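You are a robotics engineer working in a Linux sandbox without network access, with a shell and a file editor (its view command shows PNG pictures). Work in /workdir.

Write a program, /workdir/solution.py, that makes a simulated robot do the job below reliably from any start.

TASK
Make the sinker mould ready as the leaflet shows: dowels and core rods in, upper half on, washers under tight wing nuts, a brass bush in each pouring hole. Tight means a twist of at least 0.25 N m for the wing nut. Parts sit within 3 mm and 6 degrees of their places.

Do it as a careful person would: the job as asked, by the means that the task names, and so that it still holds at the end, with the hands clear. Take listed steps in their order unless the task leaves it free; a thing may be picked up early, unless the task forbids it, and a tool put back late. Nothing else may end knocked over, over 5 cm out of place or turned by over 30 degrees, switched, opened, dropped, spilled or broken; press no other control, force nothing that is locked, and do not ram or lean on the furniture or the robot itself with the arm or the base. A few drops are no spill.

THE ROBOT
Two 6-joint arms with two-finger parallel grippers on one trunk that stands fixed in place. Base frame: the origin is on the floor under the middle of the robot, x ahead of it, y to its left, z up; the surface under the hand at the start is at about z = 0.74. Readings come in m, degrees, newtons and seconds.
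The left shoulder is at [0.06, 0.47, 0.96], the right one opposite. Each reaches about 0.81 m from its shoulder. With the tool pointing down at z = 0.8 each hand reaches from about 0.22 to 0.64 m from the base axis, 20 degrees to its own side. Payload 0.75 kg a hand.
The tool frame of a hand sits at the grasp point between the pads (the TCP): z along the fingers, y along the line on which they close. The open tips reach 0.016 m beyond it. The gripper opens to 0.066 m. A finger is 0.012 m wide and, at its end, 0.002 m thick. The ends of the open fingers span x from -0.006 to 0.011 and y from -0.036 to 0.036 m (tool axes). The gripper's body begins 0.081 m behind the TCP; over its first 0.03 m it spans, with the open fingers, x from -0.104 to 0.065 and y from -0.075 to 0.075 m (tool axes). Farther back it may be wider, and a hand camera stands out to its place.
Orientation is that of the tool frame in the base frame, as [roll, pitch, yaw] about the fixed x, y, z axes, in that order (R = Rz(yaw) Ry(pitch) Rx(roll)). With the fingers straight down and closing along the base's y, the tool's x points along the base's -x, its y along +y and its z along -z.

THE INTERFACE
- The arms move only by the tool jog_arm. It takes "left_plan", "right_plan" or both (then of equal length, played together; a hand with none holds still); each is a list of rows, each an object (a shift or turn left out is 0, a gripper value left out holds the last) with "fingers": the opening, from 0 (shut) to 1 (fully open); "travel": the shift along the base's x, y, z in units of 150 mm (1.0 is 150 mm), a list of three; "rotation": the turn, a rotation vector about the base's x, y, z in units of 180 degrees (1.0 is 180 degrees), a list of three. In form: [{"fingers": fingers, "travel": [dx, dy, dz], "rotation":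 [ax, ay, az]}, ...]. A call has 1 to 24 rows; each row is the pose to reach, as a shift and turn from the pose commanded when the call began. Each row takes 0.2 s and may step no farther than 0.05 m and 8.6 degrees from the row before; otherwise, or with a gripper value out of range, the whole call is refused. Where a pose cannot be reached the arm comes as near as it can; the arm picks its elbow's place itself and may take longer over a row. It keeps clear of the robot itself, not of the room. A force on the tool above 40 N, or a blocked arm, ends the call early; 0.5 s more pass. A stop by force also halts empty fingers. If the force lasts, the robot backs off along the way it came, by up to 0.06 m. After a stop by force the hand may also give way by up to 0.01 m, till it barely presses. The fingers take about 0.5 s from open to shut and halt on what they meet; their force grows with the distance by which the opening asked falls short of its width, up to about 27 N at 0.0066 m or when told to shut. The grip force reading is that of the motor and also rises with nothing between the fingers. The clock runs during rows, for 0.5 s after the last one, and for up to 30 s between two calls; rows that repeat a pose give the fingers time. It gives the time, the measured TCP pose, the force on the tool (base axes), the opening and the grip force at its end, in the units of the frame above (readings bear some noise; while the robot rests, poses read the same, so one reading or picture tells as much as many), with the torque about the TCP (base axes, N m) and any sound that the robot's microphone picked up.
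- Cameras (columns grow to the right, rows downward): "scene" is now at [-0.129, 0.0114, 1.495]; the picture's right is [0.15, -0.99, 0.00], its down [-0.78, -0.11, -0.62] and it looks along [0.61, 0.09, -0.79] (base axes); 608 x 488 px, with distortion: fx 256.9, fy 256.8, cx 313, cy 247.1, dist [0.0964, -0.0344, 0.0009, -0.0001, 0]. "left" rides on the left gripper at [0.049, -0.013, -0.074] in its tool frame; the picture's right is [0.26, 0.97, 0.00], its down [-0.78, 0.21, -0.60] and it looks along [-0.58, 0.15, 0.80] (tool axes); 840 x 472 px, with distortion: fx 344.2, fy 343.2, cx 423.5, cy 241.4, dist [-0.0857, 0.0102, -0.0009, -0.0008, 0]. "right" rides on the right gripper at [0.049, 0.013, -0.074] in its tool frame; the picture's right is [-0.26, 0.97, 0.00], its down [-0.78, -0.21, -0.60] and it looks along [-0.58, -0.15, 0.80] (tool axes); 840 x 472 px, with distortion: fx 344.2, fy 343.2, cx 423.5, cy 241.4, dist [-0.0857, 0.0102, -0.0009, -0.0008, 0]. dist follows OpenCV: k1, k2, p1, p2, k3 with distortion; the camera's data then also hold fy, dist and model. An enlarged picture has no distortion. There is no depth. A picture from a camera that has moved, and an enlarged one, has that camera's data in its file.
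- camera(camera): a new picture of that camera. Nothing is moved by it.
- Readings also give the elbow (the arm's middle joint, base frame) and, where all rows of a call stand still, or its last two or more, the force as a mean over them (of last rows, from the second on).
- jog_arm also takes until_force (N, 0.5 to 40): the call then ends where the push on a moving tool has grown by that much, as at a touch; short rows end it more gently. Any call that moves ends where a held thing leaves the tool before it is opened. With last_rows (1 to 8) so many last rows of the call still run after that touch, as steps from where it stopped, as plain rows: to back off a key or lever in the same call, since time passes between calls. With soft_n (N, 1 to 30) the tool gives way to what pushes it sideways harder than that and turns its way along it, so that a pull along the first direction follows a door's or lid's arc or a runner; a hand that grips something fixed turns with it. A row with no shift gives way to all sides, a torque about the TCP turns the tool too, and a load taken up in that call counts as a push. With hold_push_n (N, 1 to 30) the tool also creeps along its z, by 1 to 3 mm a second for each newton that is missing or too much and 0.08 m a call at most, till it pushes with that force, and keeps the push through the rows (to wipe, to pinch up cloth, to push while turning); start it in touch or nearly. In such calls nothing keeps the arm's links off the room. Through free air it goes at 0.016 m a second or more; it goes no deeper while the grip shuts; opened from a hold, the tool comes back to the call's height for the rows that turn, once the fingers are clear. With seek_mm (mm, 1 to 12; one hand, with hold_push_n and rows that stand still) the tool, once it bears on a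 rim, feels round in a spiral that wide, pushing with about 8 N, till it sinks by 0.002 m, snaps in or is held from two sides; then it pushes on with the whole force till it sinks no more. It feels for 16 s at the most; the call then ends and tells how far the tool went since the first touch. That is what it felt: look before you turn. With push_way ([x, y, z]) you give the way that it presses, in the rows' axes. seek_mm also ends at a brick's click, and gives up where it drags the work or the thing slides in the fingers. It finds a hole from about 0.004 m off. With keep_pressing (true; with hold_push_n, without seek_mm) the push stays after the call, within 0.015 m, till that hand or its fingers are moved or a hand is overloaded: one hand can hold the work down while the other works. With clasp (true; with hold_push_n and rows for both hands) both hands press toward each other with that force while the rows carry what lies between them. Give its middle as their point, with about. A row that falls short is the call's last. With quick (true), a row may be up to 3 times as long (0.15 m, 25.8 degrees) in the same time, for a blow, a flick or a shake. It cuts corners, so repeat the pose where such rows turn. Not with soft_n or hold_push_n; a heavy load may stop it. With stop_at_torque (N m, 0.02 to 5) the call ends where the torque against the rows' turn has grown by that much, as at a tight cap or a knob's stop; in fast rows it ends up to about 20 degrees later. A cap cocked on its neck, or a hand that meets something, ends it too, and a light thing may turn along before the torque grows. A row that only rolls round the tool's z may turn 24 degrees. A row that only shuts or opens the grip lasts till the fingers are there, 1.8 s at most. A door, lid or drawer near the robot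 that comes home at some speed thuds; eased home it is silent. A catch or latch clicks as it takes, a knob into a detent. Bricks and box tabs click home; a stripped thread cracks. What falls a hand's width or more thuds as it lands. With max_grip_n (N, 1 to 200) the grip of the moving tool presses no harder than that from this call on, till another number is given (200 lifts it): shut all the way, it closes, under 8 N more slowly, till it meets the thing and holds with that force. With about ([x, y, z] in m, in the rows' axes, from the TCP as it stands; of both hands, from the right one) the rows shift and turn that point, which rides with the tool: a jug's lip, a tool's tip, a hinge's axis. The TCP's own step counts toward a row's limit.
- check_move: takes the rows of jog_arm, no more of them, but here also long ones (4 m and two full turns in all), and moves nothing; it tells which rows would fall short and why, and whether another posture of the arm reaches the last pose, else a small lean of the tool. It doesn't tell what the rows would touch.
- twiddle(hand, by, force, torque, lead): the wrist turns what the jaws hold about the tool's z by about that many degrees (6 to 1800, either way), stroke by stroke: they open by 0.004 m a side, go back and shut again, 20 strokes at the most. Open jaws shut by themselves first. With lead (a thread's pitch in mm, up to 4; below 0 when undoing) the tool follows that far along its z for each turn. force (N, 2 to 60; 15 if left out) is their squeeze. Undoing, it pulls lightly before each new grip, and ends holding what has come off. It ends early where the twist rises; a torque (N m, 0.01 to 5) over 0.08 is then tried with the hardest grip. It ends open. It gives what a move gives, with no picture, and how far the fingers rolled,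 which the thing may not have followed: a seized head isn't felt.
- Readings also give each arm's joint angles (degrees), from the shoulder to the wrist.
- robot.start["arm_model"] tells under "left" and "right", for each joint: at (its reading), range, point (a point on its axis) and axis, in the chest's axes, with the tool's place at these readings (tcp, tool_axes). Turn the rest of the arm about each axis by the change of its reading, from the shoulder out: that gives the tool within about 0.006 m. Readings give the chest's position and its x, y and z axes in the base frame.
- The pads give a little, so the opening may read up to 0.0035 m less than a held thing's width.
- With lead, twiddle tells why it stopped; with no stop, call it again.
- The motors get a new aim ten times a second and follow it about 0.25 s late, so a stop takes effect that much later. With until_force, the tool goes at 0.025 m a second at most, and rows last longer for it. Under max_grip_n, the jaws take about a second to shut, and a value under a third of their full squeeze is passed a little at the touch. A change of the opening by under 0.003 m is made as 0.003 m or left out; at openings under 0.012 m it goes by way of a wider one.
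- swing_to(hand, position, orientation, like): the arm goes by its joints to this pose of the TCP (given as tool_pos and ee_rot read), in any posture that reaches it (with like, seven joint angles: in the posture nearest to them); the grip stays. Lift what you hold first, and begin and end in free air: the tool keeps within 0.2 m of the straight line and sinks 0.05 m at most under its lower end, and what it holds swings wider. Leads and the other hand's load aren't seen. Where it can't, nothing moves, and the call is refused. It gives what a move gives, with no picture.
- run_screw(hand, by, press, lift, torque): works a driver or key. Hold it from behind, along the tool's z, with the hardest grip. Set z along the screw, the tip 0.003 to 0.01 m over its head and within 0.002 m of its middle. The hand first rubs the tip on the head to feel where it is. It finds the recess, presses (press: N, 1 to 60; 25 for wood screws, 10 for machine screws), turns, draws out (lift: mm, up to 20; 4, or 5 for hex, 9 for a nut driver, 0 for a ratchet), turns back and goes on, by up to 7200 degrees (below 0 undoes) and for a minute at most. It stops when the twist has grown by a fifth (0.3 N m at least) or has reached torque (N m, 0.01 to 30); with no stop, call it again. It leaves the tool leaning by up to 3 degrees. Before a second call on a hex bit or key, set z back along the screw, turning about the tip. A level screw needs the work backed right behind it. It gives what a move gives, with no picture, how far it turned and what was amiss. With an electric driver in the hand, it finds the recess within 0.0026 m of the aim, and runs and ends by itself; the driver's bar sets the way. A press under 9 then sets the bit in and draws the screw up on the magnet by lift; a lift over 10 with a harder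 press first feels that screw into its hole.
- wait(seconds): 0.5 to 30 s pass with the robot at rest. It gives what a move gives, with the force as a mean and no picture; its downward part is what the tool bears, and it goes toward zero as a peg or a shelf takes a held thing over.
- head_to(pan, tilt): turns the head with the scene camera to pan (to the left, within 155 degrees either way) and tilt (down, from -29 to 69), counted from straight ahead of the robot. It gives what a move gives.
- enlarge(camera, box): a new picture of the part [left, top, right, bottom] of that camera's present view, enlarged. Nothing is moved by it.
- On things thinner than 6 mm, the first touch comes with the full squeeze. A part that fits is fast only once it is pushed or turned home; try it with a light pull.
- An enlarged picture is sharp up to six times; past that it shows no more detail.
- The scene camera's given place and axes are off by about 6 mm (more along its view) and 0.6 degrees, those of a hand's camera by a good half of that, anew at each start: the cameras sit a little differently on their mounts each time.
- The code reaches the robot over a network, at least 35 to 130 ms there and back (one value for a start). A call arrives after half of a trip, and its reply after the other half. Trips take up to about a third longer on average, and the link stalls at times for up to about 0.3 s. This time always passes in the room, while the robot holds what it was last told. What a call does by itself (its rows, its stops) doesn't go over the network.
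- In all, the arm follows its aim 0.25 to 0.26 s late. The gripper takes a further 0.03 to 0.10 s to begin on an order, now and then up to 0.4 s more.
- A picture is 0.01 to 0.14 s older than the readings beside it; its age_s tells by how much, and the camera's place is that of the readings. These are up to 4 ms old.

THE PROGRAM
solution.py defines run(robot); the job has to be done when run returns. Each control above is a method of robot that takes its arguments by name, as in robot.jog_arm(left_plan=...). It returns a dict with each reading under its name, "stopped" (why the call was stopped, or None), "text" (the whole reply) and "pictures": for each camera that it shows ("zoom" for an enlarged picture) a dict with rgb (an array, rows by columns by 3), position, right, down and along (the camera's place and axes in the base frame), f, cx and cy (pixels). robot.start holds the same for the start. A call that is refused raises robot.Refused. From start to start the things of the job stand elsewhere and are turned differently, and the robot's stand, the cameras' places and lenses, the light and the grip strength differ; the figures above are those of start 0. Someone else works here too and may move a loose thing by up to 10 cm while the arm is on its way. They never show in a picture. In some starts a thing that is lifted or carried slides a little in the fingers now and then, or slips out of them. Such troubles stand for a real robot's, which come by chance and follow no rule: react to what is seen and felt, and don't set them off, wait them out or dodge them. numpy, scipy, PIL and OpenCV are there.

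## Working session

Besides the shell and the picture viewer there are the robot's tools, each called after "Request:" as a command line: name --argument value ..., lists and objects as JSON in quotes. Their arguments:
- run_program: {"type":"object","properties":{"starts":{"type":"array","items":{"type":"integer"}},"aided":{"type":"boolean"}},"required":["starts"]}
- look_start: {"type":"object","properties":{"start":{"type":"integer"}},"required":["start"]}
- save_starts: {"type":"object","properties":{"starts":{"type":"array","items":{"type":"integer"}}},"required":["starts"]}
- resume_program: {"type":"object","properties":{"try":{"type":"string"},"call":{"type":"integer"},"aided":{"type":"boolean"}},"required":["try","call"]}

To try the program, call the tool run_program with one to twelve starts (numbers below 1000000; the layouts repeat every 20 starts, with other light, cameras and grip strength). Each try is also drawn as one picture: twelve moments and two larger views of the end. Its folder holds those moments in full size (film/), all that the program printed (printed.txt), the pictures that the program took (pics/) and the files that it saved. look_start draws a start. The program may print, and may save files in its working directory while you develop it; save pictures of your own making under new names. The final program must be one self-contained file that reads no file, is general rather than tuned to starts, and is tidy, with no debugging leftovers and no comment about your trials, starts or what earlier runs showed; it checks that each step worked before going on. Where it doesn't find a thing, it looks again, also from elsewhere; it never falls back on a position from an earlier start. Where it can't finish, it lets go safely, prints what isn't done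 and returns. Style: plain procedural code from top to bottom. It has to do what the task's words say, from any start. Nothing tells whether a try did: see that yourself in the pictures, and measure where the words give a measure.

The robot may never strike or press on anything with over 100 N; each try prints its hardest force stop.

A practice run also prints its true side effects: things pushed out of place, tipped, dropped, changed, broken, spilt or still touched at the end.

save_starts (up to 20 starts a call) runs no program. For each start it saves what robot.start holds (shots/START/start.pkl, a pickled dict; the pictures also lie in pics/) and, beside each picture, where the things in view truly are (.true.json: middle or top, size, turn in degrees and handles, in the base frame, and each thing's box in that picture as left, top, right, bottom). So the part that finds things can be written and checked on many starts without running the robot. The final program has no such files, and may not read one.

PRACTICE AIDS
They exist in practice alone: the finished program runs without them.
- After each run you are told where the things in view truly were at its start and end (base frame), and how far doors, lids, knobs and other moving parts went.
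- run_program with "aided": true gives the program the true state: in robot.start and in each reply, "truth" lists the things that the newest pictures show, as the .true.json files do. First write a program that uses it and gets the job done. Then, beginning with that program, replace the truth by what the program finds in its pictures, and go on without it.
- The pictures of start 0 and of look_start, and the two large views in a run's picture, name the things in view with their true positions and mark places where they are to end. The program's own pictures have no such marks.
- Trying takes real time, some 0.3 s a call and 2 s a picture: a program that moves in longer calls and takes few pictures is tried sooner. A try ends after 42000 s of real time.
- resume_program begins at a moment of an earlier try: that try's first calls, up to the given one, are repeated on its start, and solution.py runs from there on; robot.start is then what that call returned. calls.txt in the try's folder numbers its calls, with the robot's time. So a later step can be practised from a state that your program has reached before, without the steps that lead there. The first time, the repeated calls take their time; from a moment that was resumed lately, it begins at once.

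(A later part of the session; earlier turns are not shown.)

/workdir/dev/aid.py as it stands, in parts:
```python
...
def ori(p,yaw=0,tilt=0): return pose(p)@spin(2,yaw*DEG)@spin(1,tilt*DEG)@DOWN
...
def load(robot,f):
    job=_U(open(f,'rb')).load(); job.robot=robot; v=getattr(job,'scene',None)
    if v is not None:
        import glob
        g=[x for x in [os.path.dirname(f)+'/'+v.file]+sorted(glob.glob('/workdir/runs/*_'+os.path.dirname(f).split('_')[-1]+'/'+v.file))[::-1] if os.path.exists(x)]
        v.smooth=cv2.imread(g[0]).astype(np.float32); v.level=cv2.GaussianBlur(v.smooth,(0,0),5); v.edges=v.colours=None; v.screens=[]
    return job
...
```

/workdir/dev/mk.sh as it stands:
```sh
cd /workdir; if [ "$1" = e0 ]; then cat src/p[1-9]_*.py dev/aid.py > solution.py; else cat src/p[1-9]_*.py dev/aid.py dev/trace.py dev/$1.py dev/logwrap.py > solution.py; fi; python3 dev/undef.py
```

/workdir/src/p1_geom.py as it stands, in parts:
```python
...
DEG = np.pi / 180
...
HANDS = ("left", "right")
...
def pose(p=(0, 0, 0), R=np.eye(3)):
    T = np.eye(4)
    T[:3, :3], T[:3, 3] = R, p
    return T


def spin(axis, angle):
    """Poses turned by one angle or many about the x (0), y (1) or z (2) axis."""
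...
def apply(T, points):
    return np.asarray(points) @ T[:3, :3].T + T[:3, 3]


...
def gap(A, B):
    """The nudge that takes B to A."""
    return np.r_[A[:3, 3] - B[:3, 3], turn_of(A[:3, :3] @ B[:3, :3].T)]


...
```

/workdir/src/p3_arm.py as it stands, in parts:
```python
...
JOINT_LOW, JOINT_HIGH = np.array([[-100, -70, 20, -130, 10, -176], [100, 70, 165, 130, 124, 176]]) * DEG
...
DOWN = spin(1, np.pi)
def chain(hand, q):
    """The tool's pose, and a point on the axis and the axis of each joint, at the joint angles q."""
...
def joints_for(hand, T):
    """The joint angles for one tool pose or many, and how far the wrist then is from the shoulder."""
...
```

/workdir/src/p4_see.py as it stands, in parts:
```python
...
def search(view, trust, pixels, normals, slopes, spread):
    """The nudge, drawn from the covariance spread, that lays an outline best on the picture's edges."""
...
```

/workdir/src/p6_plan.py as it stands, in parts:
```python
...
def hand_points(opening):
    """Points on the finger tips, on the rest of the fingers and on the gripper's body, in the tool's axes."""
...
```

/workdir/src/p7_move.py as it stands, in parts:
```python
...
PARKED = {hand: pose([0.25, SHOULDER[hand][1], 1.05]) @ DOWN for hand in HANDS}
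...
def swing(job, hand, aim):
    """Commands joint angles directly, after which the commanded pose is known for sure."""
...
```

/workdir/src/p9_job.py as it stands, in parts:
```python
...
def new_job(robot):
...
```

View /workdir/m.png

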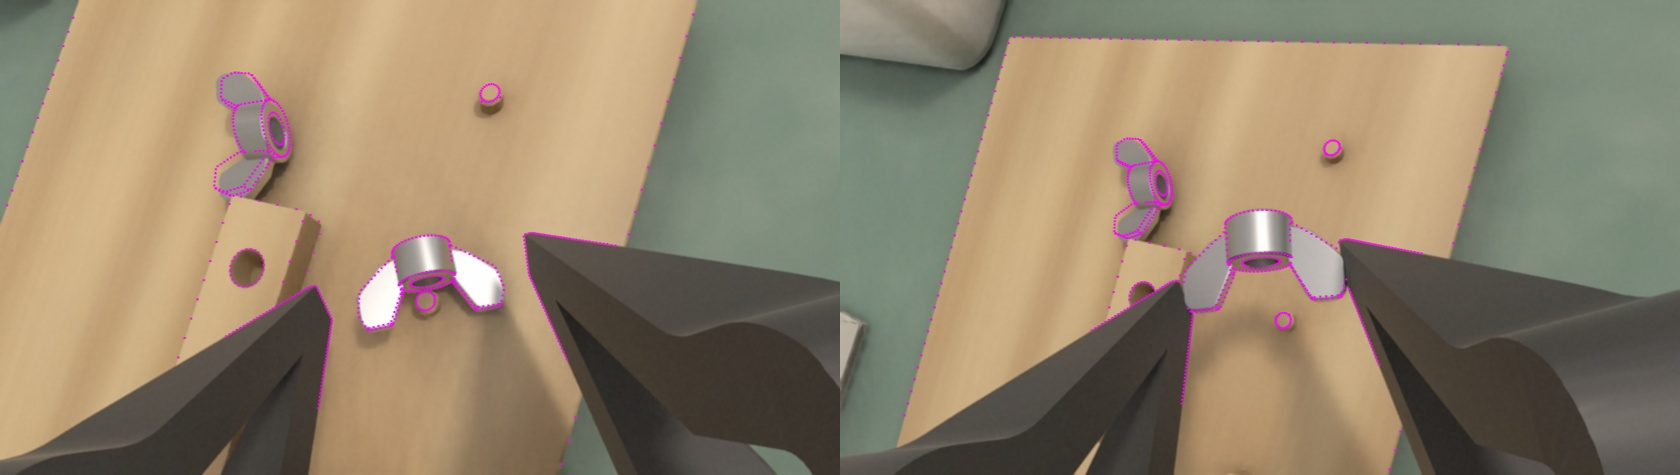

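```bash
cd /workdir; cat > dev/e9.py <<'EOF'
def run(robot):
    job=new_job(robot); rng=np.random.default_rng(0); out=[]
    for h in HANDS: job.arms[h].way=np.zeros(6); swing(job,h,joints_for(h,PARKED[h])[0])
    h='right'; T0=ori([.36,-.1,.95],0,0); swing(job,h,joints_for(h,T0)[0])
    while len(out)<260:
        T=pose([rng.uniform(.22,.45),rng.uniform(-.3,.2),rng.uniform(.75,.9)])@spin(2,rng.uniform(-np.pi,np.pi))@spin(1,rng.uniform(0,60)*DEG)@spin(2,rng.choice([0,np.pi])+rng.normal()*.2)@DOWN
        q,reach=joints_for(h,T); w=apply(T,[0,0,-.2])
        if reach>.595 or np.any(q<JOINT_LOW) or np.any(q>JOINT_HIGH) or np.hypot(*w[:2])>.3: continue
        q0=joints_for(h,T0)[0]; ds=[gap(chain(h,q0+(q-q0)*i/8)[0],T0) for i in range(1,9)]
        try: r=robot.check_move(right_plan=[dict(travel=list(d[:3]/.15),rotation=list(d[3:]/np.pi)) for d in ds])['text']
        except robot.Refused as e: r='REF '+str(e)
        out.append((T,q,r))
    pickle.dump(out,open('chk.pkl','wb'))
EOF
bash dev/mk.sh e9
```

```text
UNDEFINED screw_on in move_part
```

Request:
run_program --starts '[0]'

```text
start 0: the program ran to its end; ended at 20 s after 263 calls; force stops 0; side effects: none; picture: runs/023_start0/film.png
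truly, at the start (base frame, m): sinker mould base middle [0.445, 0.026, 0.77], turned 43.0 degrees; core rod middle [0.491, 0.478, 0.746], turned 18.0 degrees; brass sprue bush middle [0.304, 0.347, 0.751], turned -91.0 degrees; core rod middle [0.394, 0.361, 0.758], turned -90.0 degrees; brass sprue bush middle [0.354, 0.472, 0.751], turned -179.0 degrees; core rod middle [0.394, 0.315, 0.758], turned -90.0 degrees; brass sprue bush middle [0.505, 0.315, 0.765], turned -90.0 degrees; core rod middle [0.394, 0.269, 0.758], turned -90.0 degrees; brass sprue bush middle [0.382, 0.416, 0.763], turned -97.0 degrees; core rod middle [0.394, 0.223, 0.758], turned -90.0 degrees; brass sprue bush middle [0.318, 0.294, 0.751], turned -61.0 degrees; upper mould half middle [0.505, -0.275, 0.76], turned -90.0 degrees; steel dowel middle [0.32, -0.318, 0.755], turned 95.0 degrees; thick washer middle [0.375, -0.185, 0.761], turned -90.0 degrees; steel dowel middle [0.455, -0.308, 0.767], turned 59.0 degrees; thick washer middle [0.375, -0.245, 0.761], turned -90.0 degrees
truly, at the end (base frame, m): sinker mould base middle [0.445, 0.026, 0.77], turned 43.0 degrees; core rod middle [0.491, 0.478, 0.746], turned 18.0 degrees; brass sprue bush middle [0.304, 0.347, 0.751], turned -91.0 degrees; core rod middle [0.394, 0.361, 0.758], turned -90.0 degrees; brass sprue bush middle [0.354, 0.472, 0.751], turned -179.0 degrees; core rod middle [0.394, 0.315, 0.758], turned -90.0 degrees; brass sprue bush middle [0.505, 0.315, 0.765], turned -90.0 degrees; core rod middle [0.394, 0.269, 0.758], turned -90.0 degrees; brass sprue bush middle [0.382, 0.416, 0.763], turned -97.0 degrees; core rod middle [0.394, 0.223, 0.758], turned -90.0 degrees; brass sprue bush middle [0.318, 0.294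, 0.751], turned -61.0 degrees; upper mould half middle [0.505, -0.275, 0.76], turned -90.0 degrees; steel dowel middle [0.32, -0.318, 0.755], turned 95.0 degrees; thick washer middle [0.375, -0.185, 0.761], turned -90.0 degrees; steel dowel middle [0.455, -0.308, 0.767], turned 59.0 degrees; thick washer middle [0.375, -0.245, 0.761], turned -90.0 degrees
```

```bash
cd /workdir/dev; python3 - <<'EOF'
from replay import *
import re,collections
o=pickle.load(open('/workdir/runs/023_start0/chk.pkl','rb'))
print(collections.Counter(re.sub(r'[-\d.]+','#',r)[:110] for _,_,r in o).most_common(6))
rows=[]
for T,q,r in o:
    _,p,_=chain('right',q); seg=p[2]+np.linspace(0,1,20)[:,None]*(p[3]-p[2]); g=apply(T,[[0,0,-z] for z in np.linspace(0,.2,10)])
    rows.append((np.hypot(*p[3][:2]),np.hypot(*seg[:,:2].T).min(),p[3][0],p[3][1],p[3][2],q[0]/DEG,'body' in r,'fall' in r or 'short' in r))
rows=np.array(rows); rows=rows[np.argsort(rows[:,0])]
b=rows[rows[:,6]>0]; print(len(b)); print(b[-12:].round(3)); print(rows[rows[:,6]==0][:8].round(3))
EOF
```

```text
[('every row is in reach', 173), ('right hand would fall short: row # (row #: joint # at its end (# is at the shoulder); short by # m and # degre', 30), ("right hand would fall short: row # (row #: the arm would meet the robot's body; short by # m and # degrees; no", 27), ("right hand would fall short: row #, # (row #: the arm would meet the robot's body; short by # m and # degrees;", 13), ('right hand would fall short: row #, # (row #: joint # at its end (# is at the shoulder); short by # m and # de', 12), ("right hand would fall short: row #, #, # (row #: the arm would meet the robot's body; short by # m and # degre", 2)]
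42
[[ 0.23  0.23  0.18 -0.14  0.94 70.18  1.    1.  ]
 [ 0.23  0.23  0.13 -0.2   0.93 76.56  1.    1.  ]
 [ 0.23  0.23  0.17 -0.16  0.93 70.63  1.    1.  ]
 [ 0.24  0.23  0.24 -0.01  0.97 68.93  1.    1.  ]
 [ 0.24  0.24  0.17 -0.17  0.92 70.44  1.    1.  ]
 [ 0.25  0.25  0.22 -0.11  0.99 66.03  1.    1.  ]
 [ 0.25  0.2   0.23  0.08  0.98 72.58  1.    1.  ]
 [ 0.26  0.25  0.26 -0.03  0.93 65.91  1.    1.  ]
 [ 0.26  0.22  0.25  0.06  0.88 70.11  1.    1.  ]
 [ 0.27  0.26  0.26 -0.07  0.95 63.97  1.    1.  ]
 [ 0.27  0.27  0.27 -0.07  0.94 63.03  1.    1.  ]
 [ 0.28  0.28  0.16 -0.23  0.9  67.53  1.    1.  ]]
[[ 0.12  0.12  0.12 -0.02  0.99 83.07  0.    0.  ]
 [ 0.12  0.12  0.12  0.02  0.96 82.7   0.    0.  ]
 [ 0.15  0.14  0.15  0.02  1.02 79.83  0.    0.  ]
 [ 0.15  0.11  0.12  0.09  1.04 83.39  0.    0.  ]
 [ 0.16  0.12  0.13  0.09  0.96 82.44  0.    1.  ]
 [ 0.16  0.14  0.15  0.06  0.96 80.42  0.    0.  ]
 [ 0.16  0.16  0.15 -0.06  0.97 77.73  0.    0.  ]
 [ 0.16  0.16  0.11 -0.12  1.   81.83  0.    0.  ]]
```

```bash
cd /workdir/dev; python3 - <<'EOF'
from replay import *
import re,collections
o=pickle.load(open('/workdir/runs/023_start0/chk.pkl','rb'))
print(collections.Counter(re.search(r'joint \d',r).group(0) for _,_,r in o if 'at its end' in r))
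print([(q/DEG).round().tolist() for T,q,r in o if 'at its end' in r][:8])
print([r for T,q,r in o if 'at its end' in r][0])
B=np.array([np.r_[T[:3,3],T[:3,2],T[:3,0],float(re.search(r'short by ([\d.]+)',r).group(1))] for T,q,r in o if 'body' in r]); print(B[np.argsort(B[:,0])].round(2)[::2])
G=np.array([np.r_[T[:3,3],T[:3,2]] for T,q,r in o if 'every' in r]); print(G[np.argsort(G[:,0])][:16].round(2))
print(loadpic('/workdir/start0/pics/000_scene.png').keys()); s=pickle.load(open('/workdir/shots/0/start.pkl','rb')); print([ (j['range']) for j in s['arm_model']['right']['joints']] if 'joints' in s['arm_model']['right'] else s['arm_model']['right'])
EOF
```

```text
Counter({'joint 6': 35, 'joint 2': 8, 'joint 4': 2})
[[70.0, 27.0, 95.0, -10.0, 41.0, -160.0], [64.0, 34.0, 90.0, -12.0, 49.0, -116.0], [65.0, 50.0, 48.0, 5.0, 92.0, -167.0], [71.0, 57.0, 57.0, -32.0, 46.0, -129.0], [60.0, 27.0, 101.0, -33.0, 46.0, -108.0], [73.0, 41.0, 89.0, -35.0, 45.0, -103.0], [66.0, 37.0, 83.0, -35.0, 35.0, -133.0], [67.0, 32.0, 101.0, -30.0, 46.0, -95.0]]
right hand would fall short: row 7, 8 (row 7: joint 6 at its end (1 is at the shoulder); short by 0.004 m and 42.0 degrees; another posture of the arm reaches the last pose)
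[[ 0.22 -0.16  0.78 -0.17 -0.63 -0.76 -0.15 -0.74  0.65  0.02]
 [ 0.22 -0.19  0.78  0.06 -0.82 -0.57 -0.1  -0.57  0.82  0.02]
 [ 0.22 -0.05  0.81  0.04 -0.2  -0.98  0.18 -0.96  0.21  0.01]
 [ 0.23 -0.05  0.83  0.67  0.21 -0.71 -0.59 -0.43 -0.69  0.02]
 [ 0.23 -0.15  0.76 -0.18 -0.43 -0.89 -0.29 -0.84  0.46  0.01]
 [ 0.23 -0.17  0.76  0.53  0.14 -0.84  0.79  0.29  0.55  0.01]
 [ 0.23 -0.1   0.78  0.48  0.31 -0.82 -0.65 -0.5  -0.57  0.05]
 [ 0.23 -0.07  0.8   0.16  0.09 -0.98 -0.72 -0.67 -0.18  0.01]
 [ 0.23  0.08  0.78  0.01 -0.01 -1.   -0.79  0.61 -0.01  0.  ]
 [ 0.24 -0.19  0.79  0.43 -0.1  -0.9  -0.88  0.17 -0.44  0.02]
 [ 0.24 -0.01  0.85  0.85  0.17 -0.5  -0.49 -0.1  -0.87  0.01]
 [ 0.24 -0.13  0.75  0.61 -0.32 -0.73 -0.69  0.24 -0.68  0.01]
 [ 0.25 -0.26  0.76  0.42 -0.45 -0.79 -0.44  0.66 -0.61  0.01]
 [ 0.26  0.08  0.78  0.43  0.33 -0.84 -0.65 -0.53 -0.54  0.02]
 [ 0.26 -0.22  0.76  0.46 -0.29 -0.84  0.67 -0.51  0.54  0.02]
 [ 0.27 -0.18  0.8   0.54 -0.09 -0.84  0.83 -0.11  0.55  0.02]
 [ 0.27  0.    0.76  0.85 -0.15 -0.5   0.49 -0.14  0.86  0.03]
 [ 0.27  0.02  0.79  0.56 -0.36 -0.75 -0.52  0.55 -0.65  0.  ]
 [ 0.29  0.04  0.79  0.44 -0.09 -0.89  0.88 -0.16  0.45  0.01]
 [ 0.3  -0.09  0.78  0.64  0.22 -0.74  0.63  0.4   0.67  0.02]
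 [ 0.3   0.09  0.76  0.81  0.18 -0.56 -0.54 -0.15 -0.83  0.03]]
[[ 0.22 -0.15  0.81  0.07 -0.01 -1.  ]
 [ 0.22 -0.1   0.87  0.25 -0.07 -0.97]
 [ 0.22 -0.13  0.87 -0.04  0.07 -1.  ]
 [ 0.22 -0.14  0.87  0.    0.22 -0.97]
 [ 0.22 -0.19  0.84 -0.   -0.01 -1.  ]
 [ 0.23 -0.08  0.84  0.    0.02 -1.  ]
 [ 0.23  0.07  0.88 -0.12 -0.08 -0.99]
 [ 0.23 -0.26  0.86  0.62  0.03 -0.78]
 [ 0.23 -0.17  0.88 -0.07 -0.26 -0.96]
 [ 0.23 -0.11  0.88  0.    0.   -1.  ]
 [ 0.23  0.08  0.81  0.08 -0.04 -1.  ]
 [ 0.23 -0.22  0.83  0.12 -0.54 -0.83]
 [ 0.23  0.03  0.83  0.17  0.04 -0.98]
 [ 0.23  0.08  0.88 -0.07  0.75 -0.66]
 [ 0.23 -0.29  0.87  0.43 -0.22 -0.88]
 [ 0.23 -0.08  0.87 -0.03  0.01 -1.  ]]
dict_keys(['position', 'right', 'down', 'along', 'f', 'cx', 'cy', 'fy', 'dist', 'model', 'age_s', 'rgb'])
{'at': [60.94, 20.36, 0.0, 58.67, -0.08, 101.67, 60.86], 'range': [[-175.0, 175.0], [-104.0, 70.0], [0.0, 0.0], [2.0, 178.0], [-175.0, 175.0], [-105.0, 126.0], [-175.0, 175.0]], 'point': [[0.06, -0.47, -0.0481], [0.06, -0.47, 0.0], [0.06, -0.47, 0.0], [0.1378, -0.33, 0.2605], [0.2332, -0.1583, 0.2986], [0.2809, -0.0725, 0.3176], [0.2804, -0.0737, 0.2129]], 'axis': [[0.0, 0.0, 1.0], [-0.8741, 0.4857, 0.0], [0.0, 0.0, 0.0], [-0.8741, 0.4857, 0.0], [0.4768, 0.8582, 0.1903], [-0.874, 0.4859, -0.0014], [-0.0048, -0.0114, -0.9999]], 'slides': [False, False, False, False, False, False, False], 'tcp': [0.28, -0.0748, 0.1179], 'tool_axes': [[-1.0, -0.0003, 0.004], [-0.0003, 0.9999, -0.0114], [-0.004, -0.0114, -0.9999]]}
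```

```bash
cd /workdir/dev; python3 - <<'EOF'
from replay import *
import re
o=[x for x in pickle.load(open('/workdir/runs/023_start0/chk.pkl','rb')) if 'body' in x[2] or 'every' in x[2]]
bad=np.array(['body' in r for _,_,r in o]); Ts=np.array([T for T,_,_ in o])
tips,fing,body=hand_points(.066); best=[]
def dist(P,X0,Z0):
    W=np.einsum('nij,kj->nki',Ts[:,:3,:3],P)+Ts[:,None,:3,3]
    return np.hypot(np.maximum(W[...,0]-X0,0),np.maximum(W[...,2]-Z0,0)).min(1)
for name,P in dict(body=body,all=np.vstack([tips,fing,body]),axis=np.array([[0,0,-z] for z in (.02,.06,.1)]),a2=np.array([[0,0,-.1],[-.09,0,-.1]]),a3=np.array([[0,0,-.05],[-.09,0,-.1]])).items():
    r=[]
    for X0 in np.arange(.16,.28,.01):
        for Z0 in (.72,.74,.76):
            d=dist(P,X0,Z0); t=d[bad].max(); r.append(((d[~bad]<=t).sum(),round(X0,2),Z0,round(t,3)))
    print(name,sorted(r)[:3],len(o))
EOF
```

```text
body [(np.int64(82), np.float64(0.16), 0.76, np.float64(0.119)), (np.int64(85), np.float64(0.16), 0.74, np.float64(0.139)), (np.int64(86), np.float64(0.17), 0.76, np.float64(0.119))] 215
all [(np.int64(33), np.float64(0.16), 0.76, np.float64(0.07)), (np.int64(37), np.float64(0.16), 0.74, np.float64(0.09)), (np.int64(37), np.float64(0.17), 0.76, np.float64(0.07))] 215
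axis [(np.int64(60), np.float64(0.23), 0.76, np.float64(0.097)), (np.int64(61), np.float64(0.22), 0.72, np.float64(0.137)), (np.int64(63), np.float64(0.22), 0.74, np.float64(0.12))] 215
a2 [(np.int64(49), np.float64(0.16), 0.76, np.float64(0.147)), (np.int64(53), np.float64(0.16), 0.74, np.float64(0.165)), (np.int64(53), np.float64(0.17), 0.76, np.float64(0.143))] 215
a3 [(np.int64(29), np.float64(0.16), 0.76, np.float64(0.119)), (np.int64(33), np.float64(0.17), 0.76, np.float64(0.114)), (np.int64(36), np.float64(0.16), 0.74, np.float64(0.136))] 215
```

```bash
cd /workdir; ls; ls src dev runs; wc -l src/*.py
```

```text
data
dev
m.png
pics
runs
shots
show_true.py
solution.py
src
src_bak18
start0
dev:
aid.py
all.sh
an1.py
an2.py
an3.py
an4.py
an5.py
ba.py
ba2.py
ba_all.sh
col.py
col2.py
crops.py
dims.json
dims.py
dr.py
e0.py
e1.py
e2.py
e3.py
e4.py
e5.py
e6.py
e7.py
e8.py
e9.py
ed.py
exp1.py
exp2.py
exp3.py
exp4.py
exp5.py
fing.json
fing.py
grip.py
jl.py
kerr.py
kfit.py
kin.py
logwrap.py
mk.sh
mock.py
mount.pkl
nutfit.py
nuts.py
nuts0.pkl
o.sh
p_geom.py
replay.py
sag.py
sl.py
t1.py
t2.py
t3.py
t4.py
t5.py
t6.py
trace.py
tri.py
undef.py
util.py

runs:
002_start0
003_start1
003_start11
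003_start16
003_start18
003_start2
003_start3
003_start4
003_start5
003_start6
003_start8
005_start23
005_start3
005_start43
005_start63
006_start2
006_start22
007_start2
008_start0
008_start1
008_start10
008_start11
008_start15
008_start18
008_start3
008_start9
009_start2
010_start2
011_start0
012_start0
013_start0
014_start22
014_start24
014_start25
014_start26
014_start27
014_start28
014_start32
014_start33
014_start34
014_start36
014_start37
014_start39
015_start0
016_start0
017_start41
017_start51
017_start56
017_start58
018_start40
018_start41
018_start48
018_start55
019_start55
020_start55
021_start55
022_start55
023_start0

src:
p1_geom.py
p2_forms.py
p3_arm.py
p4_see.py
p5_find.py
p6_plan.py
p7_move.py
p8_handle.py
p9_job.py
  167 src/p1_geom.py
   98 src/p2_forms.py
  119 src/p3_arm.py
  311 src/p4_see.py
  295 src/p5_find.py
  317 src/p6_plan.py
  158 src/p7_move.py
  243 src/p8_handle.py
   96 src/p9_job.py
 1804 total
```

```bash
cd /workdir; cat src/p1_*.py src/p2_*.py
```

```text
"""Makes the sinker mould ready.

Everything on the bench is a wire model that is laid on the edges in the pictures. One Kalman filter holds
the places of the things together with the errors of the cameras and of the arms' readings. Each part is
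taken to its seat by the cheapest chain of grips, and is set down on the way where it has to be turned up
or passed to the other hand.
"""
from itertools import product

import cv2
import numpy as np
from scipy.spatial.transform import Rotation

MM = 0.001
DEG = np.pi / 180
TABLE = 0.74
EX, EY, EZ = np.eye(3)
HANDS = ("left", "right")


class Record:
    """Named values."""

    def __init__(self, **values):
        vars(self).update(values)


class Trouble(Exception):
    """A step did not go as it should."""


# ---------------------------------------------------------------- poses

def unit(v):
    return v / np.maximum(np.linalg.norm(v, axis=-1, keepdims=True), 1e-12)


def turn(vector):
    return cv2.Rodrigues(np.asarray(vector, float))[0]


def turn_of(R):
    return Rotation.from_matrix(R).as_rotvec()


def pose(p=(0, 0, 0), R=np.eye(3)):
    T = np.eye(4)
    T[:3, :3], T[:3, 3] = R, p
    return T


def spin(axis, angle):
    """Poses turned by one angle or many about the x (0), y (1) or z (2) axis."""
    T = np.zeros(np.shape(angle) + (4, 4))
    i, j = (axis + 1) % 3, (axis + 2) % 3
    T[..., i, i] = T[..., j, j] = np.cos(angle)
    T[..., j, i], T[..., i, j] = np.sin(angle), -np.sin(angle)
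    T[..., axis, axis] = T[..., 3, 3] = 1
    return T


def inverse(T):
    return pose(-T[:3, :3].T @ T[:3, 3], T[:3, :3].T)


def apply(T, points):
    return np.asarray(points) @ T[:3, :3].T + T[:3, 3]


def nudge(T, d):
    """T shifted by d[:3] and turned about its own origin by d[3:], both in the outer axes."""
    return pose(T[:3, 3] + d[:3], turn(d[3:]) @ T[:3, :3])


def gap(A, B):
    """The nudge that takes B to A."""
    return np.r_[A[:3, 3] - B[:3, 3], turn_of(A[:3, :3] @ B[:3, :3].T)]


def lever(start, end):
    """Restates a nudge about the point start as one about the point end."""
    M = np.eye(6)
    M[:3, 3:] = np.cross(np.eye(3), end - start).T
    return M


def both(R):
    """Restates a nudge given in the axes R in the outer axes."""
    return np.kron(np.eye(2), R)


def raised(T, height):
    return pose(EZ * height) @ T


def yaw_of(T):
    return np.arctan2(T[1, 0], T[0, 0])


def angle_between(a, b):
    return np.arccos(np.clip(a @ b, -1, 1))


def doubt(shift, angle):
    """The covariance of a nudge from its deviations in millimetres and degrees, one for all axes or one each."""
    return np.diag(np.r_[np.ones(3) * shift * MM, np.ones(3) * angle * DEG] ** 2)


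# ---------------------------------------------------------------- wire models (millimetres)

def loft(lo, hi, smooth=False, trust=(1, 1, 1), colour=None):
    """A convex solid between two polygons; trust weighs its lower, side and upper edges."""
    lo, hi = np.array(lo, float) * MM, np.array(hi, float) * MM
    middle = (lo + hi).mean(0) / 2
    lo2, hi2 = np.roll(lo, -1, 0), np.roll(hi, -1, 0)
    normals = np.vstack([np.cross(hi2 - lo, hi - lo2), np.cross(lo, lo2).sum(0), np.cross(hi, hi2).sum(0)])
    anchors = np.vstack([(lo + lo2 + hi + hi2) / 4, lo.mean(0), hi.mean(0)])
    normals = unit(normals) * np.sign((normals * (anchors - middle)).sum(1, keepdims=True))
    edges = []
    for i in range(len(lo)):
        edges += [(lo[i], lo2[i], normals[i], normals[-2], True, trust[0]),
                  (lo[i], hi[i], normals[i], normals[(i - 1) % len(lo)], not smooth, trust[1]),
                  (hi[i], hi2[i], normals[i], normals[-1], True, trust[2])]
    corners = np.vstack([lo, hi])
    return dict(edges=edges, corners=corners, normals=normals, offsets=(normals * anchors).sum(1), colour=colour,
                middle=middle, radius=np.linalg.norm(corners - middle, axis=1).max())


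def box(x0, x1, y0, y1, z0, z1, trust=(1, 1, 1), colour=None):
    plan = [(x0, y0), (x1, y0), (x1, y1), (x0, y1)]
    return loft([(x, y, z0) for x, y in plan], [(x, y, z1) for x, y in plan], False, trust, colour)


def oval(x, y, z, rx, ry=None, count=24):
    a = np.arange(count) * 2 * np.pi / count
    grow = 2 / (1 + np.cos(np.pi / count))
    return np.c_[x + grow * rx * np.cos(a), y + grow * (ry or rx) * np.sin(a), np.full(count, z)]


def round_bar(x, y, z0, z1, r0, r1=None, trust=(1, 1, 1), colour=None):
    return loft(oval(x, y, z0, r0), oval(x, y, z1, r1 or r0), True, trust, colour)


def mark(points, normal=EZ, trust=1, closed=True):
    """A line drawn on a face, such as the rim of a hole."""
    points = np.array(points, float) * MM
    ends = zip(points, np.roll(points, -1, 0) if closed else points[1:])
    return dict(edges=[(a, b, normal, normal, True, trust) for a, b in ends])


def shape(step, *pieces):
    """The pieces' solids, and their edges as points about step millimetres apart."""
    rows = []
    for piece in pieces:
        for a, b, n1, n2, sharp, trust in piece["edges"]:
            length = np.linalg.norm(b - a)
            count = int(length / (step * MM) + 0.63) or 1
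            rows += [(a + (b - a) * (i + 0.5) / count, (b - a) / length, n1, n2, sharp,
                      trust * min(1, length / count / (step * MM)) ** 0.5) for i in range(count) if trust]
    names = ("point", "tangent", "n1", "n2", "sharp", "trust")
    form = Record(**{name: np.array(column) for name, column in zip(names, zip(*rows))})
    form.solids = [piece for piece in pieces if "corners" in piece]
    form.corners = np.vstack([solid["corners"] for solid in form.solids])
    form.middle = (form.corners.min(0) + form.corners.max(0)) / 2
    form.radius = np.linalg.norm(form.corners - form.middle, axis=1).max()
    return form


# The mould base has its origin under the middle of its plate, x along the row of cavities and the ledge at -y.
BLOCK_Y, BLOCK_TOP, UPPER_TOP, STUD_TOP = 18, 32, 48, 60
STUD_X, DOWEL_X, DOWEL_Y = (-106, 106), (-89, 89), 15
CAVITY_X = (-68, -34, 0, 34, 68)
BOARD_TOP = 12


def base_pieces():
    y, z = BLOCK_Y, BLOCK_TOP
    pieces = [box(-130, 130, -55, 55, 0, 9.7, (0.05, 0.3, 0.5), "dark"),
              box(-84, 84, -45, y - 26, 9.7, 25, (0.1, 0.3, 0.3), "dark"),
              box(-120, 120, y - 26, y + 26, 9.7, z, (0.3, 1, 1), "grey"),
              box(-84, 84, -45, -41.5, 25, 28, (0, 0.3, 0.3))]
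    for i, x in enumerate(CAVITY_X):
        pieces.append(mark(oval(x, y, z, 6.5 + 0.74 * i, 9.7 + 1.1 * i), trust=0.7))
        pieces += [mark([(x + s, y + t * 16, z), (x + s, y + t * 25, z)], trust=0.5, closed=False)
                   for s in (-2.15, 2.15) for t in (-1, 1)]
    pieces += [round_bar(x, y, z, STUD_TOP - 0.5, 3.9, trust=(0.3, 0.7, 0.3)) for x in STUD_X]
    pieces += [mark(oval(x, y + DOWEL_Y, z, 5.1)) for x in DOWEL_X]
    pieces += [mark([(x, y - 26, 11), (x, y - 26, z - 1)], -EY, closed=False) for x in (-112, -100)]
    return pieces


def upper_pieces(y, z):
    """The upper half with its middle at y and z."""
    holes = [(x, y, 5.2) for x in CAVITY_X] + [(x, y, 4.7) for x in STUD_X] + [(x, y + DOWEL_Y, 5.3) for x in DOWEL_X]
    return [box(-120, 120, y - 26, y + 26, z - 8, z + 8, (0.3, 1, 1)),
            box(-120, 120, y - 26, y + 26, z + 7, z + 8, (0, 0, 0), "grey"),
            box(-112, -100, y - 25.9, y - 17, z + 7, z + 8.05, (0, 0, 1), "red"),
            *[mark(oval(*middle, z + 8, r)) for *middle, r in holes]]


def nut_board_form():
    return shape(6, box(-130, 130, -110, 110, 0, BOARD_TOP, (0, 0.3, 1), "wood"),
                 box(-45, 45, -25, 1, BOARD_TOP, 22, (0.2, 0.5, 0.7)),
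                 *[mark(oval(x, -12, 22, 5.6), trust=1.5) for x in (-25, 25)],
                 *[round_bar(x, -65, BOARD_TOP, 16.6, 2.6, trust=(0, 0.3, 0.3)) for x in (30, 90)],
                 *[round_bar(x, -65, BOARD_TOP, top, r, trust=(0, 0, 0)) for x in (-30, -90) for top, r in ((19, 7), (23, 2.6))])


def rod_board_form():
    return shape(6, box(-130, 130, -110, 110, 0, BOARD_TOP, (0, 0.3, 1), "wood"),
                 box(-115, 115, 52, 78, BOARD_TOP, 22, (0.2, 0.5, 0.7)),
                 box(-115, 115, -15, -9, BOARD_TOP, 16.5, (0.1, 0.3, 0.3)),
                 *[mark(oval(46 * i, 65, 22, 5.6), trust=1.5) for i in range(-2, 3)])


def nut_form():
    wing = np.array([(7.5, 0, -8.9), (17.9, 0, -0.9), (19.2, 0, 5.2), (17.5, 0, 9.2), (11.1, 0, 9), (7, 0, 1.3)])
    return shape(1.3, round_bar(0, 0, -10, -0.6, 7.75, 7.55, colour="grey"),
                 *[loft(wing * [s, 1, 1] - 1.5 * EY, wing * [s, 1, 1] + 1.5 * EY, colour="grey") for s in (-1, 1)],
                 mark(oval(0, 0, -10, 4.4), -EZ, 0.7), mark(oval(0, 0, -0.6, 4.4), EZ, 0.7))


def finger_form(side):
    """One finger in the tool's axes with the jaws shut; only its tip is true enough to be fitted."""
    mirror = np.array([1, side, 1])
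    tip = np.array([(-1.75, 0, 16.7), (8.1, 0, 16.7), (8.1, 1.7, 16.7), (-1.75, 1.7, 16.7)]) * mirror
    waist = np.array([(-9.75, 2.2, -6.3), (12.85, 2.4, -6.3), (12.7, 11.7, -6.3), (-9.75, 11.7, -6.3)]) * mirror
    root = 2 * waist - tip
    heel = np.array([(-27, 7, -60), (21, 7, -60), (21, 38, -60), (-27, 38, -60)]) * mirror
    knuckle = [oval(8, -48, y, 18, count=12)[:, [0, 2, 1]] * mirror for y in (6, 28)]
    return shape(0.9, loft(waist, tip, True, (0, 1, 1)),
                 *[loft(*ends, trust=(0, 0, 0)) for ends in ((root, waist), (heel, root), knuckle)])


# A small part has its origin in its middle and z along its axis: up when it is seated, for a rod toward its tip.
FORMS = {
    "base": shape(4, *base_pieces()), "upper": shape(4, *upper_pieces(0, 0)),
    "mould": shape(4, *base_pieces(), *upper_pieces(BLOCK_Y, UPPER_TOP - 8)),
    "nut board": nut_board_form(), "rod board": rod_board_form(), "nut": nut_form(),
    "dowel": shape(1.5, round_bar(0, 0, -13.7, 12.5, 4.85, trust=(0.3, 1, 0.3), colour="dark"),
                   round_bar(0, 0, -15, -13.7, 3.6, 4.85, (0.3, 0.7, 0), "dark"),
                   round_bar(0, 0, 12.5, 15, 4.85, 3.7, (0, 1, 1), "dark")),
    "washer": shape(1.5, round_bar(0, 0, -2, 2, 10.9, colour="dark"),
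                    mark(oval(0, 0, 2, 4.5), EZ, 0.5), mark(oval(0, 0, -2, 4.5), -EZ, 0.5)),
    "rod": shape(2.5, box(-6.1, 6.1, -6.1, 6.1, -44, -14.5, colour="orange"),
                 round_bar(0, 0, -14.5, 43.5, 1.8, trust=(0.3, 1, 0.7), colour="dark")),
    "bush": shape(2, round_bar(0, 0, -3.4, 11.2, 10.8, colour="brass"),
                  round_bar(0, 0, -11, -3.4, 4.5, trust=(1, 1, 0.3), colour="brass")),
    "finger -": finger_form(-1), "finger +": finger_form(1),
    "gripper": shape(50, box(-115, 66, -22, 22, -130, -72), box(-25, 30, -80, 80, -130, -70),
                     box(-45, 45, -45, 45, -260, -100)),
}
# The base is called the mould once the upper half is on it.
FITTINGS = ("base", "nut board", "rod board", "mould")
LARGE = FITTINGS + ("upper",)
ROUND = ("bush", "dowel", "washer")
PARTS = dict(dowel=2, rod=5, upper=1, washer=2, nut=2, bush=5)

# Where the parts belong, in the axes of the base.
SEATS = {"dowel": [pose(MM * np.array([x, BLOCK_Y + DOWEL_Y, BLOCK_TOP])) for x in DOWEL_X],
         "rod": [pose(MM * np.array([x, 4.5, BLOCK_TOP])) @ spin(0, -np.pi / 2) for x in CAVITY_X],
         "upper": [pose(MM * np.array([0, BLOCK_Y, UPPER_TOP - 8]))],
         "washer": [pose(MM * np.array([x, BLOCK_Y, UPPER_TOP + 2])) for x in STUD_X],
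         "nut": [pose(MM * np.array([x, BLOCK_Y, UPPER_TOP + 14])) for x in STUD_X],
         "bush": [pose(MM * np.array([x, BLOCK_Y, UPPER_TOP + 3.4])) for x in CAVITY_X]}
```

```bash
cd /workdir; cat src/p3_*.py
```

```text
# ---------------------------------------------------------------- the arms

SHOULDER = {"left": np.array([0.06, 0.47, 0.96]), "right": np.array([0.06, -0.47, 0.96])}
UPPER_ARM, FOREARM, WRIST_TO_TCP = np.array([0.06, 0, 0.3]), 0.3, 0.2
JOINT_AXES = (2, 1, 1, 0, 1, 0)
JOINT_LOW, JOINT_HIGH = np.array([[-100, -70, 20, -130, 10, -176], [100, 70, 165, 130, 124, 176]]) * DEG
LONGEST_REACH = 0.599
STIFFNESS = np.array([43, 265, 227, 10, 37, 10.4])
FRICTION_LAG = np.array([0.11, 1.1, 0.45, 0.1, 0.25, 0.15]) * DEG
DOWN = spin(1, np.pi)


def chain(hand, q):
    """The tool's pose, and a point on the axis and the axis of each joint, at the joint angles q."""
    links = (SHOULDER[hand], 0 * EX, UPPER_ARM, FOREARM * EX, 0 * EX, 0 * EX)
    T, points, axes = np.eye(4), [], []
    for link, axis, angle in zip(links, JOINT_AXES, q - [0, 0, np.pi / 2, 0, 0, 0]):
        T = T @ pose(link) @ spin(axis, angle)
        points.append(T[:3, 3])
        axes.append(T[:3, axis])
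    return T @ pose(WRIST_TO_TCP * EX) @ spin(1, np.pi / 2), np.array(points), np.array(axes)


def joints_for(hand, T):
    """The joint angles for one tool pose or many, and how far the wrist then is from the shoulder."""
    wrist = T[..., :3, 3] - WRIST_TO_TCP * T[..., :3, 2] - SHOULDER[hand]
    reach = np.linalg.norm(wrist, axis=-1)
    upper, crook = np.linalg.norm(UPPER_ARM), np.arctan2(UPPER_ARM[0], UPPER_ARM[2])
    waist = np.arctan2(wrist[..., 1], wrist[..., 0])
    shoulder = (np.arctan2(np.hypot(wrist[..., 0], wrist[..., 1]), wrist[..., 2]) - crook
                - np.arccos(np.clip((upper ** 2 + reach ** 2 - FOREARM ** 2) / (2 * upper * reach), -1, 1)))
    elbow = np.pi + crook - np.arccos(np.clip((upper ** 2 + FOREARM ** 2 - reach ** 2) / (2 * upper * FOREARM), -1, 1))
    M = spin(1, np.pi / 2 - shoulder - elbow) @ spin(2, -waist) @ T @ spin(1, -np.pi / 2)
    return np.stack([waist, shoulder, elbow, np.arctan2(M[..., 1, 0], -M[..., 2, 0]),
                     np.arccos(np.clip(M[..., 0, 0], -1, 1)), np.arctan2(M[..., 0, 1], M[..., 0, 2])], -1), reach


def yielding(hand, q, load, pull=(0, 0, 0)):
    """How far the joints give way under the arm's weight, a load (kg) and a pull (N) that the tool exerts."""
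    T, points, axes = chain(hand, q)
    torque = np.zeros(6)
    for place, count, force in ((points[2], 2, 16.6 * EZ), (points[3], 3, 4.9 * EZ),
                                (T[:3, 3], 6, (0.7 + 9.8 * load) * EZ + pull)):
        torque[:count] += (axes[:count] * np.cross(place - points[:count], force)).sum(1)
    return torque / STIFFNESS


# The filter's state: the scene camera's error, then for each arm the errors of its joints' zeros, of its stand,
# what is left over near its present posture and the error of its camera's mount, then a nudge for each thing.
SCENE = slice(0, 6)
ZEROS, STAND, LOCAL, MOUNT = ({hand: slice(6 + 24 * i + 6 * k, 12 + 24 * i + 6 * k) for i, hand in enumerate(HANDS)}
                              for k in range(4))
FIRST_THING = 54
LOCAL_DOUBT = doubt(0.45, 0.13)


def stand_of(job, hand):
    return nudge(pose(SHOULDER[hand]), job.error[STAND[hand]]) @ pose(-SHOULDER[hand])


def tool_of(job, hand, q=None):
    """Where the tool truly is when the joints read q, or now."""
    q = job.arms[hand].q if q is None else q
    return nudge(stand_of(job, hand) @ chain(hand, q + job.error[ZEROS[hand]])[0], job.error[LOCAL[hand]])


def readings_for(job, hand, T):
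    """What the joints read with the tool truly at one pose or many, and the wrist's reach."""
    local = job.error[LOCAL[hand]]
    T = np.array(T)
    T[..., :3, :3] = turn(-local[3:]) @ T[..., :3, :3]
    T[..., :3, 3] -= local[:3]
    q, reach = joints_for(hand, inverse(stand_of(job, hand)) @ T)
    return q - job.error[ZEROS[hand]], reach


def solve(job, hand, T):
    q, reach = readings_for(job, hand, T)
    if np.any(reach > LONGEST_REACH) or np.any(q < JOINT_LOW) or np.any(q > JOINT_HIGH):
        raise Trouble(f"out of the {hand} hand's reach")
    return q


def tool_sway(job, hand, point):
    """How errors of the state nudge the tool, about point."""
    T, points, axes = chain(hand, job.arms[hand].q + job.error[ZEROS[hand]])
    M = np.zeros((6, len(job.P)))
    M[:, ZEROS[hand]] = np.vstack([np.cross(axes, point - points).T, axes.T])
    M[:, STAND[hand]] = lever(SHOULDER[hand], point)
    M[:, LOCAL[hand]] = lever(T[:3, 3], point)
    return M


def loosen(job, hand, keep):
    """Forgets all but the share keep of what is known about the arm's error near its last posture."""
    part = LOCAL[hand]
    job.error[part] *= keep
    job.P[part] *= keep
    job.P[:, part] *= keep
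    job.P[part, part] += (1 - keep ** 2) * LOCAL_DOUBT


def note_posture(job, hand, T):
    arm = job.arms[hand]
    moved = gap(T, arm.read)
    loosen(job, hand, np.exp(-np.linalg.norm(moved[:3]) / 0.25 - np.linalg.norm(moved[3:]) / 1.5))
    arm.read, arm.q = T, joints_for(hand, T)[0]


def read_pose(reply, hand):
    return pose(reply[hand + "_tool_pos"], Rotation.from_euler("xyz", reply[hand + "_ee_rot"], degrees=True).as_matrix())


def note_readings(job, reply):
    for hand, arm in job.arms.items():
        note_posture(job, hand, read_pose(reply, hand))
        arm.opening, arm.force = reply[hand + "_opening"], np.array(reply[hand + "_wrist_force"])
```

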